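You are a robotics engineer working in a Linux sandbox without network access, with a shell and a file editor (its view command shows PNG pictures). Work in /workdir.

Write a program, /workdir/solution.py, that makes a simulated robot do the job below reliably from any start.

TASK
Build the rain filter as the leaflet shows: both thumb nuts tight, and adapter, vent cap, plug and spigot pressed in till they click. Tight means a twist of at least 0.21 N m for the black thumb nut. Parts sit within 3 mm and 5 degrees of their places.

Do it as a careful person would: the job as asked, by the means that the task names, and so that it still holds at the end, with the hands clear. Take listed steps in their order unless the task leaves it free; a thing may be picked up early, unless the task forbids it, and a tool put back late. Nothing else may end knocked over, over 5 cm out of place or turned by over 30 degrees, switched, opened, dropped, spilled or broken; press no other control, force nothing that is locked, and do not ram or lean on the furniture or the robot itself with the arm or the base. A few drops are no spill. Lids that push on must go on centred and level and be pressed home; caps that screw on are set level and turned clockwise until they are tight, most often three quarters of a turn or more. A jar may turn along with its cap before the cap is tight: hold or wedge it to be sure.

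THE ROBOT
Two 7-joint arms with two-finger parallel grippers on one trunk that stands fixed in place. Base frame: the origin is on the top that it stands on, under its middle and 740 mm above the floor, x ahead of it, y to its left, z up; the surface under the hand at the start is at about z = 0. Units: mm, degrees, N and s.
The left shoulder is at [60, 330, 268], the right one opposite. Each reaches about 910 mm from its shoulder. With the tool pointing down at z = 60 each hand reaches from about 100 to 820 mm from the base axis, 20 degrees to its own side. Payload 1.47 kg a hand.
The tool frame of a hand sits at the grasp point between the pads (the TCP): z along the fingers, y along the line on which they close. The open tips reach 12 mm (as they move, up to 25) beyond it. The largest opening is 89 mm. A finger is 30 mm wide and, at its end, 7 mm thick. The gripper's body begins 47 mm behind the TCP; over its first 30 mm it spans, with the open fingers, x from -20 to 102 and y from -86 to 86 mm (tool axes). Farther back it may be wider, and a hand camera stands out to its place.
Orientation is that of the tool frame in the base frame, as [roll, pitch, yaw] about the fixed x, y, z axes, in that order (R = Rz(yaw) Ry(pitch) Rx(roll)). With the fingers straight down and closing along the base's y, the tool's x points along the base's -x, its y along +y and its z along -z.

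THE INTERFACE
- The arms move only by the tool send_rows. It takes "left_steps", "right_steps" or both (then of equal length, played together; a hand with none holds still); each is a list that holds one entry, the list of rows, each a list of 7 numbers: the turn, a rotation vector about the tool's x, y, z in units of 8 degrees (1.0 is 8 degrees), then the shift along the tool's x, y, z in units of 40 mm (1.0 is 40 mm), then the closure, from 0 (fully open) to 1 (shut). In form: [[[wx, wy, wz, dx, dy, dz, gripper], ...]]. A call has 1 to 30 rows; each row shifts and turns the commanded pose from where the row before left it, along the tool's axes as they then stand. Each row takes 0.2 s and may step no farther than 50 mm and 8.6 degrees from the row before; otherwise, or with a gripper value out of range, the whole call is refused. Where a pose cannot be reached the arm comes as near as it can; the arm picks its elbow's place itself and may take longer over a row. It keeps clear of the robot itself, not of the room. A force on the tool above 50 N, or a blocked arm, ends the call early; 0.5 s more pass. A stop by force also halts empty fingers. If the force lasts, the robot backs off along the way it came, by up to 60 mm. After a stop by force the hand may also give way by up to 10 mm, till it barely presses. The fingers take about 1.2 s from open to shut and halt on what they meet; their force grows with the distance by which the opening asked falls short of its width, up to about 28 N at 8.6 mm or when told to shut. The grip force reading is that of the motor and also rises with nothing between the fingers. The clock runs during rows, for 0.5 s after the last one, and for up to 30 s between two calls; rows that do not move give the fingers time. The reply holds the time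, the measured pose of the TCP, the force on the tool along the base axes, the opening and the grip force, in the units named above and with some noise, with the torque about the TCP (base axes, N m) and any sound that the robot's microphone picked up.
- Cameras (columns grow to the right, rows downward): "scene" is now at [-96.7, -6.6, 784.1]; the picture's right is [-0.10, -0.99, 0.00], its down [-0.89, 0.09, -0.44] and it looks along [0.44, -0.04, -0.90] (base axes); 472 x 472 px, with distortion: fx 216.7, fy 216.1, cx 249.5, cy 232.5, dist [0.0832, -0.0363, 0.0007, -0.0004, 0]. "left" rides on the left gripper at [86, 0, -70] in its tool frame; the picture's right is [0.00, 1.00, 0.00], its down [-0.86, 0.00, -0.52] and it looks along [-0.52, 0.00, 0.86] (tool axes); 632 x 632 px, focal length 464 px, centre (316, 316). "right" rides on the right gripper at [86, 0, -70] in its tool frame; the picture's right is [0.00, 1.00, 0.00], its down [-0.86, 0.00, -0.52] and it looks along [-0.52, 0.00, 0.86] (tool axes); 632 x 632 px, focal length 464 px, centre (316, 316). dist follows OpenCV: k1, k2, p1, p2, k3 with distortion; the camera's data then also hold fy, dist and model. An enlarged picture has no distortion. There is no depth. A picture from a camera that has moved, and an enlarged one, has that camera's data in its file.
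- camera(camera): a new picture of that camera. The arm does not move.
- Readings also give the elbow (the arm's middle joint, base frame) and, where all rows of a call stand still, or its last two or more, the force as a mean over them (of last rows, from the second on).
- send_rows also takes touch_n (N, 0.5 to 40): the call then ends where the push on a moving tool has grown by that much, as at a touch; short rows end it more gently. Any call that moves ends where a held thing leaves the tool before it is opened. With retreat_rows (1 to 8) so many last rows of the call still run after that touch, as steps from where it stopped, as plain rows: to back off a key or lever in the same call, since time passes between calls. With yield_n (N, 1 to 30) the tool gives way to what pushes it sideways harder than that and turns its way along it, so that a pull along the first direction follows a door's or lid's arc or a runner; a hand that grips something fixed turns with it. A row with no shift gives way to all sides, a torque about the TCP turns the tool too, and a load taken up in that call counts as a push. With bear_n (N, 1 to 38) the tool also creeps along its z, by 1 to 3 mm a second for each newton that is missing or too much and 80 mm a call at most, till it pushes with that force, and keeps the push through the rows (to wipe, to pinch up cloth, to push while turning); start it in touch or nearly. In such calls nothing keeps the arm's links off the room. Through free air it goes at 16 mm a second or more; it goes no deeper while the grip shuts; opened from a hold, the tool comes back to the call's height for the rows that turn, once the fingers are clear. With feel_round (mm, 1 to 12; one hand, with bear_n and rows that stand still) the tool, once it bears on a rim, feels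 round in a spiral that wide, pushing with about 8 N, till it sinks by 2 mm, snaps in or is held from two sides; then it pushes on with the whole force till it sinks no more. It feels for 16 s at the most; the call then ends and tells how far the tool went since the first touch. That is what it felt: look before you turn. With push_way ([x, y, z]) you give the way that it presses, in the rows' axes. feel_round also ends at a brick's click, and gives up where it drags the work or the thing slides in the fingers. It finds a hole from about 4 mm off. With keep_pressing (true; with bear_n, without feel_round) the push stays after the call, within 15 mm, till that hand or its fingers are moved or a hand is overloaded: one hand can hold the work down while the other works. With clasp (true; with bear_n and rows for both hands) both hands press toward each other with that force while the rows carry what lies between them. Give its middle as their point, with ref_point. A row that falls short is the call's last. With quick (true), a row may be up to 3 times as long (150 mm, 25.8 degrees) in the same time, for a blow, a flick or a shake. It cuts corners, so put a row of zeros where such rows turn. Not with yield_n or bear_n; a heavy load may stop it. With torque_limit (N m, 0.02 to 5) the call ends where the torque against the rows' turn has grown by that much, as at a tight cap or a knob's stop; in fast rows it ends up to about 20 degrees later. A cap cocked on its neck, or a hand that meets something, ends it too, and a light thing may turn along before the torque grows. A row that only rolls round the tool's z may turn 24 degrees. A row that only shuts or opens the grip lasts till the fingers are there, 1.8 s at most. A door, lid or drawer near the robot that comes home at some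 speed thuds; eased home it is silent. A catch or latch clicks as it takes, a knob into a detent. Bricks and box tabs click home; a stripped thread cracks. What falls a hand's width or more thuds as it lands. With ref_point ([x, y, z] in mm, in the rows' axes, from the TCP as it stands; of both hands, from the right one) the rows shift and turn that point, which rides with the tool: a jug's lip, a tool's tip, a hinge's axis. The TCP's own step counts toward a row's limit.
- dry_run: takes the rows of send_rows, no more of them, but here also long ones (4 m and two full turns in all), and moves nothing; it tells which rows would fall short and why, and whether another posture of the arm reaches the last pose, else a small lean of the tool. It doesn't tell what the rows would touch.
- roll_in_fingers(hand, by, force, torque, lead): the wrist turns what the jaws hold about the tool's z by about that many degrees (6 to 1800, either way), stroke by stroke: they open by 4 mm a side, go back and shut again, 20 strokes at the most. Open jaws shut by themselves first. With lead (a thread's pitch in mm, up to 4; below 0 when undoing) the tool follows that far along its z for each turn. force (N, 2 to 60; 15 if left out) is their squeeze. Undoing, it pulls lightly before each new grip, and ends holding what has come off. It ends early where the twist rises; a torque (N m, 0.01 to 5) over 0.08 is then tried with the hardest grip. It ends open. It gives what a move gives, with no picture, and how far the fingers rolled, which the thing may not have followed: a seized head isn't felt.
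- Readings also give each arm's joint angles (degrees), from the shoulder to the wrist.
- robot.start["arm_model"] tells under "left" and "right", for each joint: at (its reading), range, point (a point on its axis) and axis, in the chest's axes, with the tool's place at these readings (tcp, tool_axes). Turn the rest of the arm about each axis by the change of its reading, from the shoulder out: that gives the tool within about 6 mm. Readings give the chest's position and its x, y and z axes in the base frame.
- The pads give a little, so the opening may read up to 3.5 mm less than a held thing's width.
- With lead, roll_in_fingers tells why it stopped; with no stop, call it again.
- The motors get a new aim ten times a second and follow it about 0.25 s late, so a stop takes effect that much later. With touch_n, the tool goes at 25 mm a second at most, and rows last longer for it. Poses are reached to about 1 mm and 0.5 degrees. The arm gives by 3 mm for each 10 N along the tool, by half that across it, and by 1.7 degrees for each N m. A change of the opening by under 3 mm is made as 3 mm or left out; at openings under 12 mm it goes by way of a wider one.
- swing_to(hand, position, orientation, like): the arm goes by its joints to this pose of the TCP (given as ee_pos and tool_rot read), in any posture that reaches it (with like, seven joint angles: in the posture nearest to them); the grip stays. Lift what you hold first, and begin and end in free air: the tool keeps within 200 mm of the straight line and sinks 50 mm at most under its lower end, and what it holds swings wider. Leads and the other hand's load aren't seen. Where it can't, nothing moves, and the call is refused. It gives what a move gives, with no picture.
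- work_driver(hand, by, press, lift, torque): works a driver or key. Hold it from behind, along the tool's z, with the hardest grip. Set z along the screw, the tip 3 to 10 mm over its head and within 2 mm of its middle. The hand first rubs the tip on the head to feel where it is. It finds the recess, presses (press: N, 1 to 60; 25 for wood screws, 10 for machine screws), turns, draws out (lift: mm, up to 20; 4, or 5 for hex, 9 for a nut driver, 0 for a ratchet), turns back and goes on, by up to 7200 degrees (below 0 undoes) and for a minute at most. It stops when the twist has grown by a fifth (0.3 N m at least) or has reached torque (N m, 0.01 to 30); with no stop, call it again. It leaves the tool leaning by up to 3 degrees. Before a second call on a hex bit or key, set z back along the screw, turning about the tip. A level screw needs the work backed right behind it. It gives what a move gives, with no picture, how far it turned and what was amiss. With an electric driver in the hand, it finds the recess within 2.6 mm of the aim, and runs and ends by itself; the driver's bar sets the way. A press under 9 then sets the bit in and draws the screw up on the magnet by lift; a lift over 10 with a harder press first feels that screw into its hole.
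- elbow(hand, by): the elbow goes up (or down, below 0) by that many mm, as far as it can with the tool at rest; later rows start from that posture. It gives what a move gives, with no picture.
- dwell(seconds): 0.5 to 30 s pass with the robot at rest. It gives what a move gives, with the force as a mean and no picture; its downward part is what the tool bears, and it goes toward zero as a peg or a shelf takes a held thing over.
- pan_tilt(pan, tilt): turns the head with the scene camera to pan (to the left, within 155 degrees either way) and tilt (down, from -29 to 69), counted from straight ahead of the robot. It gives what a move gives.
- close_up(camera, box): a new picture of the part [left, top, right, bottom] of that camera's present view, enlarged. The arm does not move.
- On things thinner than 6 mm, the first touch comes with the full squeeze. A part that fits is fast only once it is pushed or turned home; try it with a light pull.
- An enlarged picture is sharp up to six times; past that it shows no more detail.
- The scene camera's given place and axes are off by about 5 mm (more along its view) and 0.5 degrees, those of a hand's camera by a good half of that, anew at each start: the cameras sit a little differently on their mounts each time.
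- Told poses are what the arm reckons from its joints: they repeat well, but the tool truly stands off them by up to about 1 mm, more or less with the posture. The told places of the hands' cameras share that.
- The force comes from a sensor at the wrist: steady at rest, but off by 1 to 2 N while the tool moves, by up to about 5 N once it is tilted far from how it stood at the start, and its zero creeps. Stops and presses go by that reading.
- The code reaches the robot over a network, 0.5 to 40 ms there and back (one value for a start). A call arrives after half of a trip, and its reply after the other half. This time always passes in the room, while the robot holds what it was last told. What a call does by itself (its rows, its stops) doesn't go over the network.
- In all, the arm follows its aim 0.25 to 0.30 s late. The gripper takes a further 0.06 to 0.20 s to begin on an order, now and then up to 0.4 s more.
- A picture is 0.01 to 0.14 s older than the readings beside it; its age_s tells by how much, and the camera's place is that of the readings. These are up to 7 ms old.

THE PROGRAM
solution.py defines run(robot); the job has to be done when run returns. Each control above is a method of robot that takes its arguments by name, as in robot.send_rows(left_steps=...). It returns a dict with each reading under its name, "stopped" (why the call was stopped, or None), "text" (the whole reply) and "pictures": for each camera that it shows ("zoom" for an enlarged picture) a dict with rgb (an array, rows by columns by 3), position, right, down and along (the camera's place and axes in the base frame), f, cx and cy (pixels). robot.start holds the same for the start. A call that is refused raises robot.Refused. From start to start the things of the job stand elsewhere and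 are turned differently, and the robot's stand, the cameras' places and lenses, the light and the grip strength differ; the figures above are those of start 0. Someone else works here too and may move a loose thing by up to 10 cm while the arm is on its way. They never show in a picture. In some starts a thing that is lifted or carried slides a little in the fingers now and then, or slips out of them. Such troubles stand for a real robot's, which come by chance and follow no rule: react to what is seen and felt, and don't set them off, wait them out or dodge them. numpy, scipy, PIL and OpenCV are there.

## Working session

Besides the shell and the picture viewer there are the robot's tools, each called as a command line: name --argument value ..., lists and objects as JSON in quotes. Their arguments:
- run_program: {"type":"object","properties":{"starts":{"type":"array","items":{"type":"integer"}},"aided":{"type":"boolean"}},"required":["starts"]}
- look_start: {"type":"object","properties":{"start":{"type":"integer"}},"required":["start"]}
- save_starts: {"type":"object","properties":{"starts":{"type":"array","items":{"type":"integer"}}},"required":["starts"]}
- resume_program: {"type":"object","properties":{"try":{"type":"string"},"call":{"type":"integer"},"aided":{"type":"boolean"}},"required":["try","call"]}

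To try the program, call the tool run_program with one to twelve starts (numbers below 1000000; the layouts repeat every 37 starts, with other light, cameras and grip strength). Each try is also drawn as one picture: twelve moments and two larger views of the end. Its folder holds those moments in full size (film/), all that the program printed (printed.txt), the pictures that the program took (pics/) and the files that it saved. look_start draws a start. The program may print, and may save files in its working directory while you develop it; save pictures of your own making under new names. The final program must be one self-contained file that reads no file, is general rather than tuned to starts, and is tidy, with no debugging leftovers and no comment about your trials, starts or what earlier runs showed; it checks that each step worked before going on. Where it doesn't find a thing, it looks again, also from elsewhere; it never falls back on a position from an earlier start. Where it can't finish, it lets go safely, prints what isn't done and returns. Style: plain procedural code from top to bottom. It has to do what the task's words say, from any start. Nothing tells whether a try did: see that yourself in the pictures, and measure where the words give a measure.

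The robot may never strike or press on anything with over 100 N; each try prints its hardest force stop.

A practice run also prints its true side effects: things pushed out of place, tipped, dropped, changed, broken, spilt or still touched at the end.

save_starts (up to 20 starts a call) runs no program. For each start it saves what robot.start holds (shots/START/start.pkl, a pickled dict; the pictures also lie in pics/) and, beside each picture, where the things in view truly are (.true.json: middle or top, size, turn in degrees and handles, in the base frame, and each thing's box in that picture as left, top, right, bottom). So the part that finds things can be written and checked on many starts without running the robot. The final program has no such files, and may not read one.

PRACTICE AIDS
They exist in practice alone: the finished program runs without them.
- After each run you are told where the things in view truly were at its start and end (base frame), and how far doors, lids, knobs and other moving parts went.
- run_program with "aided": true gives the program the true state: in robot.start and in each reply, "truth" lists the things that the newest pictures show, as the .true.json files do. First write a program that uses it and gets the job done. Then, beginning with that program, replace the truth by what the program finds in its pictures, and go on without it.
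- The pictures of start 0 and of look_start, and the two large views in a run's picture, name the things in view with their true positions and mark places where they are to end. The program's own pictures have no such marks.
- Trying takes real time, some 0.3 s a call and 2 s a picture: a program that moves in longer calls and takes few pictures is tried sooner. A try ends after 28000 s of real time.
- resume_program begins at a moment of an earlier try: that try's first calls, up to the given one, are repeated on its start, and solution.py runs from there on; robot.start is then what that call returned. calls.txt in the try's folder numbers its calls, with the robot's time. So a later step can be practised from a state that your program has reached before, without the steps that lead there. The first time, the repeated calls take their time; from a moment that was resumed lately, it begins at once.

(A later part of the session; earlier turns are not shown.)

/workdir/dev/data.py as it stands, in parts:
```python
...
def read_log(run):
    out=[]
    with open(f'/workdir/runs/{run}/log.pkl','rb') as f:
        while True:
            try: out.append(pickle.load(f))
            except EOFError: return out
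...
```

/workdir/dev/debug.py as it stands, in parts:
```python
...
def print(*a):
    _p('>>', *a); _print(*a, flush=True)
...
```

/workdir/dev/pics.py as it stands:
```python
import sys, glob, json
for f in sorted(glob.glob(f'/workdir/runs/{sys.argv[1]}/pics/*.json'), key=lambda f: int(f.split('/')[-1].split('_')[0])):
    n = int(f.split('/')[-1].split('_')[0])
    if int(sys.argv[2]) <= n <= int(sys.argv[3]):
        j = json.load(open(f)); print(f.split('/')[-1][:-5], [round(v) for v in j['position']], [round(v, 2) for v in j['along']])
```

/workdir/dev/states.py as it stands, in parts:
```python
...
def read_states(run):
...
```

View /tmp/in.png

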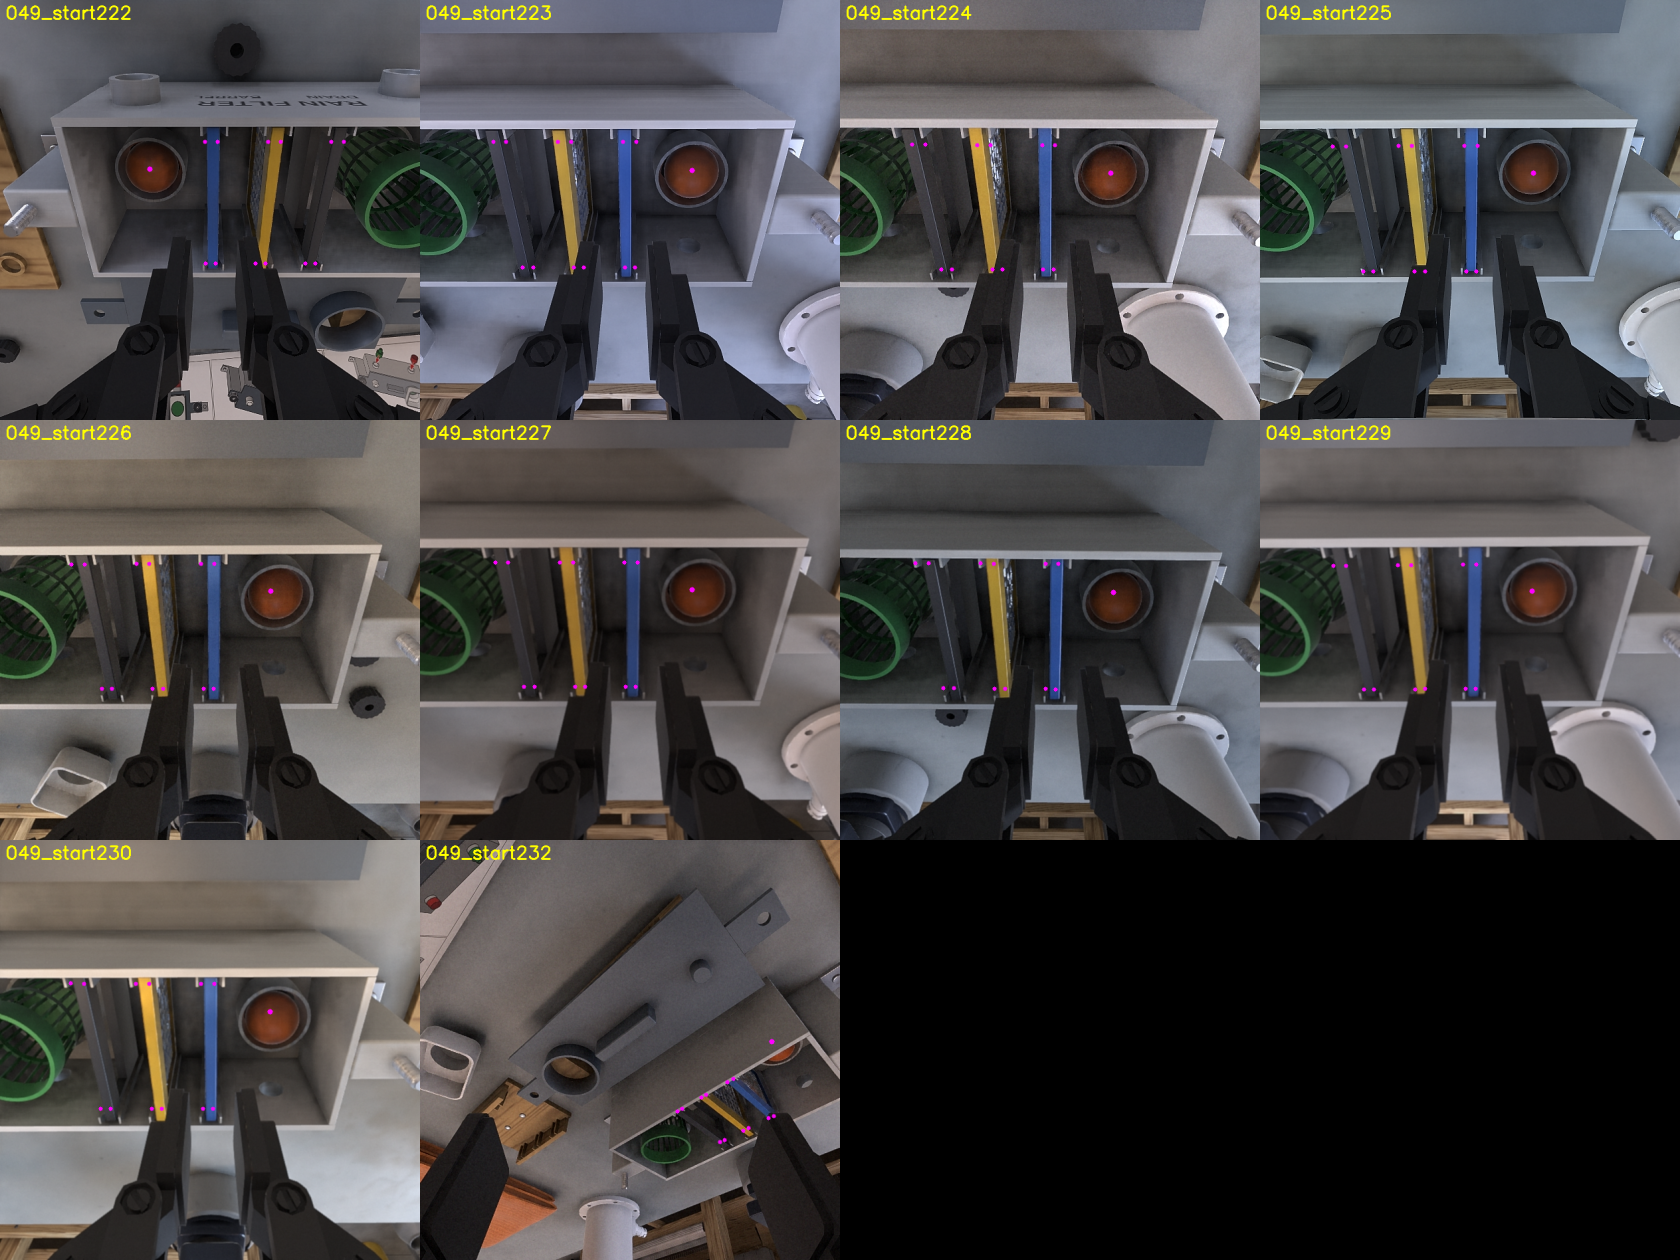

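```bash
cd /workdir && python3 dev/pics.py 049_start228 535 660; cat /tmp/m.py; python3 dev/pics.py 049_start221 225 275; python3 dev/pics.py 049_start231 225 275
```

```text
537_right [344, -91, 273] [-0.51, 0.01, -0.86]
542_right [259, -2, 255] [-0.0, -0.51, -0.86]
563_right [140, -654, 136] [-0.2, 0.68, -0.71]
565_right [137, -646, 103] [-0.19, 0.65, -0.73]
572_right [135, -641, 78] [-0.19, 0.65, -0.73]
576_right [349, -191, 215] [-0.6, -0.34, -0.73]
578_right [349, -192, 196] [-0.6, -0.34, -0.73]
593_right [153, -458, 168] [0.52, 0.22, -0.83]
595_right [154, -451, 134] [0.51, 0.23, -0.83]
604_right [351, -416, 156] [-0.66, -0.02, -0.75]
606_right [345, -416, 121] [-0.66, -0.01, -0.75]
613_right [340, -416, 98] [-0.65, -0.01, -0.76]
622_right [154, 80, 146] [0.65, -0.0, -0.76]
624_right [154, 80, 122] [0.65, -0.0, -0.76]
631_right [366, 80, 142] [-0.66, 0.0, -0.75]
634_right [358, 77, 108] [-0.66, 0.0, -0.75]
641_right [355, 79, 83] [-0.66, 0.0, -0.75]
647_right [142, -52, 328] [0.17, 0.0, -0.99]
651_right [-22, -53, 284] [0.64, 0.0, -0.77]
656_right [260, 65, 283] [-0.46, -0.45, -0.77]
659_right [259, -170, 283] [-0.34, 0.52, -0.79]
import sys, cv2, numpy as np
t=[]
for f in sys.argv[3:]:
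    i=cv2.imread(f); i=cv2.resize(i,(int(sys.argv[2]),)*2,interpolation=cv2.INTER_AREA); cv2.putText(i,f.split('/')[-3][-3:]+' '+f.split('/')[-1],(5,18),0,0.55,(0,255,255),2); t.append(i)
n=min(4,len(t))
while len(t)%n: t.append(t[0]*0)
cv2.imwrite(sys.argv[1],np.vstack([np.hstack(t[i:i+n]) for i in range(0,len(t),n)]))
225_left [344, -119, 230] [-0.51, -0.0, -0.86]
229_left [451, 193, 216] [-0.52, 0.0, -0.85]
233_left [450, 193, 183] [-0.51, -0.01, -0.86]
241_left [451, 193, 157] [-0.51, -0.01, -0.86]
245_left [346, -150, 269] [-0.51, 0.0, -0.86]
250_left [346, -150, 252] [-0.51, -0.0, -0.86]
261_left [346, -149, 230] [-0.51, -0.0, -0.86]
265_left [392, -196, 213] [-0.0, 0.52, -0.86]
268_left [390, -196, 177] [0.0, 0.52, -0.86]
271_left [390, -196, 153] [-0.0, 0.52, -0.85]
274_left [259, -196, 243] [0.0, 0.52, -0.86]
226_left [347, 0, 268] [-0.52, -0.0, -0.85]
231_left [346, -1, 252] [-0.52, 0.0, -0.86]
241_left [346, -1, 229] [-0.52, 0.0, -0.85]
248_left [390, -48, 214] [0.0, 0.51, -0.86]
250_left [390, -46, 178] [-0.0, 0.52, -0.86]
257_left [390, -46, 153] [-0.0, 0.51, -0.86]
260_left [260, -46, 243] [-0.0, 0.52, -0.86]
263_left [260, -46, 224] [-0.0, 0.52, -0.86]
272_left [260, -46, 258] [0.0, 0.51, -0.86]
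```

```bash
cd /workdir && python3 /tmp/m.py /tmp/a.png 420 runs/049_start221/pics/261_left.png runs/049_start231/pics/241_left.png runs/049_start232/pics/2[45]*_left.png runs/049_start228/pics/{622,641,647,651}_right.png; cat > dev/u6.py <<'EOF'
exec(open('/workdir/dev/states.py').read())
from collections import defaultdict
S=defaultdict(list)
for f in sorted(glob.glob('/workdir/runs/03[0134]*/log.pkl')):
    run=f.split('/')[-2]; log=read_log(run); st=read_states(run)
    marks=sorted((k[0],k[1]) for k in st if not isinstance(k,int))
    cur=None; prev=None
    for n,name,a,r in log:
        if name=='swing_to' and 'refused' not in r:
            h=a['hand']; w=r[h+'_grip_width']
            if r[h+'_grasp_force']>12 and w>3:
                part=[p for k,p in marks if k<n][-1]
                if cur is None: cur=dict(part=part,run=run,P=[prev[h+'_ee_pos']],t0=prev['time_s'])
                cur['P'].append(r[h+'_ee_pos']); cur['t1']=r['time_s']
        elif cur: S[cur['part']].append(cur); cur=None
        if 'left_ee_pos' in r and name!='camera': prev=r
for p,L in S.items():
    z=np.array([max(q[2] for q in c['P']) for c in L]); x=np.array([min(q[0] for q in c['P']) for c in L]); k=np.array([len(c['P'])-1 for c in L])
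    print(p,len(L),'zmax',np.percentile(z,[10,50,75,90,100]),'xmin',np.percentile(x,[0,10,50]),'legs',np.percentile(k,[50,90,100]))
EOF
OMP_NUM_THREADS=1 python3 dev/u6.py
```

```text
basket 28 zmax [207.5 242.1 265.6 280.8 396.2] xmin [ 57.1 115.8 178.8] legs [2.  2.3 4. ]
ball 28 zmax [157.  177.9 192.2 198.  279.1] xmin [154.4 170.3 259.5] legs [2. 2. 2.]
weir plate 28 zmax [228.1 247.8 251.4 255.5 276.1] xmin [118.7 258.6 259.9] legs [2. 2. 3.]
coarse screen 27 zmax [204.2 213.5 215.7 217.3 223.8] xmin [258.3 258.9 259.5] legs [2. 2. 2.]
fine screen 29 zmax [197.7 215.1 221.3 223.8 231.8] xmin [257.8 259.  259.5] legs [2. 2. 2.]
lid 26 zmax [171.  171.9 172.1 172.7 176.7] xmin [259.  259.2 260.1] legs [1. 1. 1.]
first nut 27 zmax [170.7 177.4 200.9 213.4 318.1] xmin [ 30.4 110.4 259.4] legs [2.  2.4 3. ]
second nut 28 zmax [170.5 171.9 178.  214.8 391.8] xmin [ 31.  127.9 258.8] legs [2. 3. 4.]
adapter 39 zmax [181.  197.1 212.7 226.2 392. ] xmin [ 15.1  78.6 193.5] legs [2.  2.2 4. ]
vent cap 24 zmax [165.4 168.1 175.9 210.9 391.7] xmin [ 33.8  58.6 258.6] legs [2.  2.7 4. ]
plug 29 zmax [151.1 218.4 236.7 297.2 392.2] xmin [-257.2  119.4  149.6] legs [3. 5. 6.]
spigot 29 zmax [110.6 182.5 213.5 258.2 317.9] xmin [ 22.   60.3 131.3] legs [3.  4.2 5. ]
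```

View /tmp/a.png

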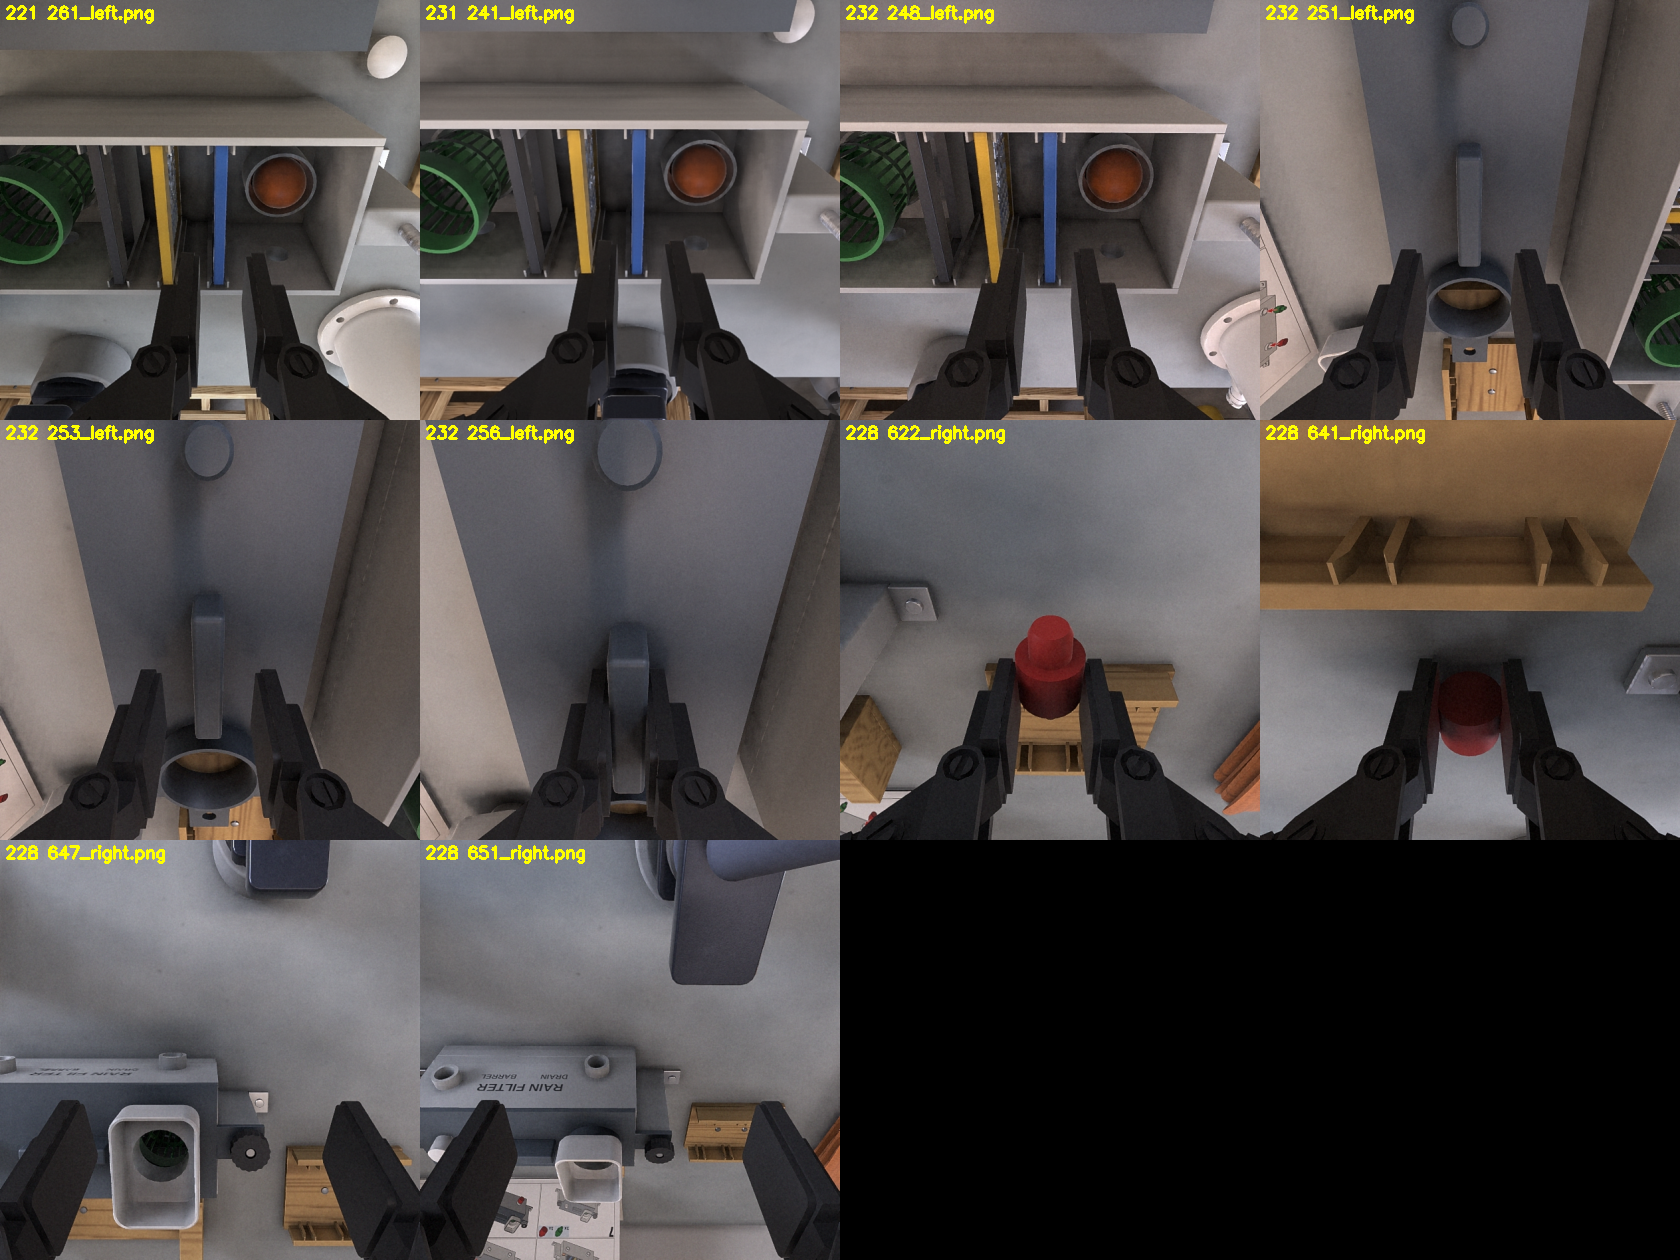

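```bash
cd /workdir && python3 dev/pics.py 049_start223 575 700 | tr '\n' ';'; echo; python3 dev/pics.py 049_start225 590 720 | tr '\n' ';'; python3 /tmp/m.py /tmp/a.png 520 runs/049_start228/pics/{593,595,604,606,613}_right.png
```

```text
576_left [560, 96, 126] [-0.52, 0.01, -0.86];584_left [561, 98, 100] [-0.52, 0.0, -0.86];589_left [72, -32, 118] [0.52, 0.43, -0.74];594_left [73, -32, 118] [0.52, 0.43, -0.74];614_left [312, -322, 169] [-0.52, -0.23, -0.82];619_left [295, -287, 154] [-0.53, -0.44, -0.72];622_left [295, -304, 124] [-0.53, -0.44, -0.72];629_left [293, -314, 100] [-0.53, -0.43, -0.73];635_left [226, -143, 150] [-0.52, 0.0, -0.85];639_left [293, -336, 164] [-0.53, -0.22, -0.82];641_left [293, -335, 140] [-0.53, -0.22, -0.82];652_left [296, -284, 152] [-0.53, -0.43, -0.73];656_left [313, -298, 152] [-0.63, -0.34, -0.7];658_left [308, -316, 122] [-0.63, -0.33, -0.7];661_left [304, -328, 101] [-0.62, -0.34, -0.71];666_left [227, -120, 148] [-0.52, -0.22, -0.83];668_left [227, -122, 149] [-0.52, -0.21, -0.83];
590_left [192, -303, 119] [0.65, -0.22, -0.72];597_left [197, -310, 95] [0.65, -0.22, -0.72];603_left [60, 12, 119] [0.66, 0.0, -0.75];609_left [198, -310, 150] [0.66, -0.22, -0.72];611_left [197, -309, 127] [0.65, -0.23, -0.72];621_left [212, -291, 169] [0.51, -0.25, -0.82];625_left [211, -299, 135] [0.51, -0.25, -0.82];628_left [211, -306, 113] [0.51, -0.24, -0.83];633_left [73, -34, 124] [0.52, 0.43, -0.74];635_left [74, -35, 124] [0.52, 0.43, -0.74];651_left [315, -323, 169] [-0.53, -0.23, -0.82];653_left [314, -333, 136] [-0.52, -0.23, -0.82];661_left [314, -339, 110] [-0.53, -0.23, -0.82];665_left [398, 98, 153] [0.54, 0.22, -0.81];668_left [398, 98, 131] [0.54, 0.22, -0.81];681_left [419, 83, 157] [0.51, 0.22, -0.83];684_left [418, 91, 121] [0.52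, 0.22, -0.82];687_left [418, 98, 97] [0.52, 0.21, -0.83];694_left [227, -142, 148] [-0.51, -0.0, -0.86];699_left [227, -142, 148] [-0.5, 0.01, -0.86];
```

View /tmp/a.png

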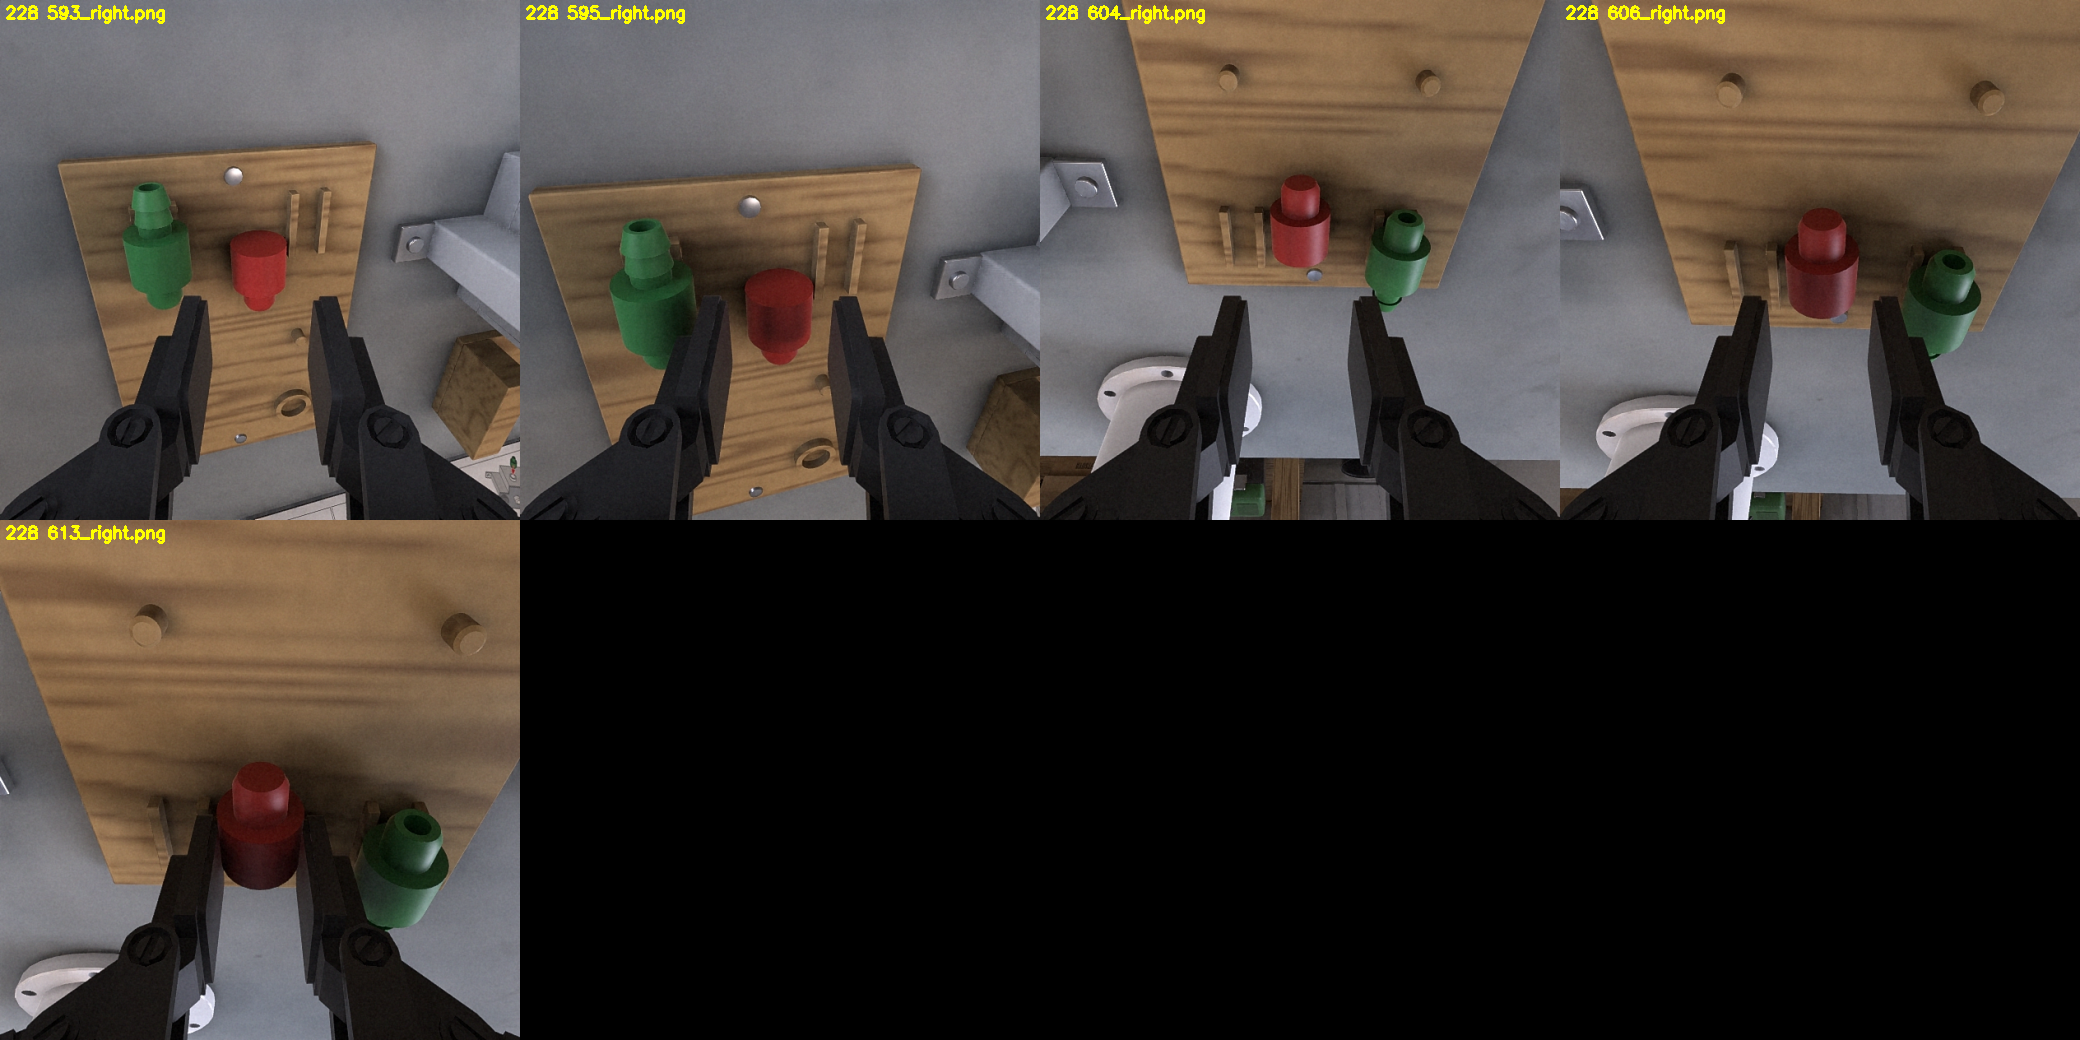

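```bash
cd /workdir && python3 /tmp/m.py /tmp/a.png 480 runs/049_start223/pics/{629,635,661,666}_left.png runs/049_start225/pics/{597,603,628,633}_left.png; grep -h "does not show" runs/03[89]*/printed.txt runs/043*/printed.txt runs/049*/printed.txt | sort | uniq -c; cat runs/03[89]*/printed.txt runs/043*/printed.txt runs/049*/printed.txt | sed 's/^[a-z ]*: //' | cut -c1-90 | sort | uniq -c | sort -rn
```

```text
      1 plug: it does not show in the fingers as it should
      1 spigot: it does not show in the fingers as it should
     36 the rain filter is built
     19 it has slid in the fingers
     14 it lies otherwise than it seemed to
      4 the left arm was stopped: stopped (left hand): the held thing left the tool; the commanded
      4 no free way for the right arm
      4 it is nowhere to be seen
      3 the right arm was stopped: stopped (right hand): the held thing left the tool; the command
      3 the fingers did not close on it
      3 it is not where it was
      3 it does not go in
      2 it does not sit in its place
      2 it does not show in the fingers as it should
      1 vent cap, plug, spigot
      1 this grip does not suit its place
      1 the vent cap could not be fitted
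      1 the plug could not be fitted
      1 the hand was stopped: stopped in row 5 (left hand): the held thing left the tool; the comm
      1 the fingers met something on the way to it
      1 plug, spigot
```

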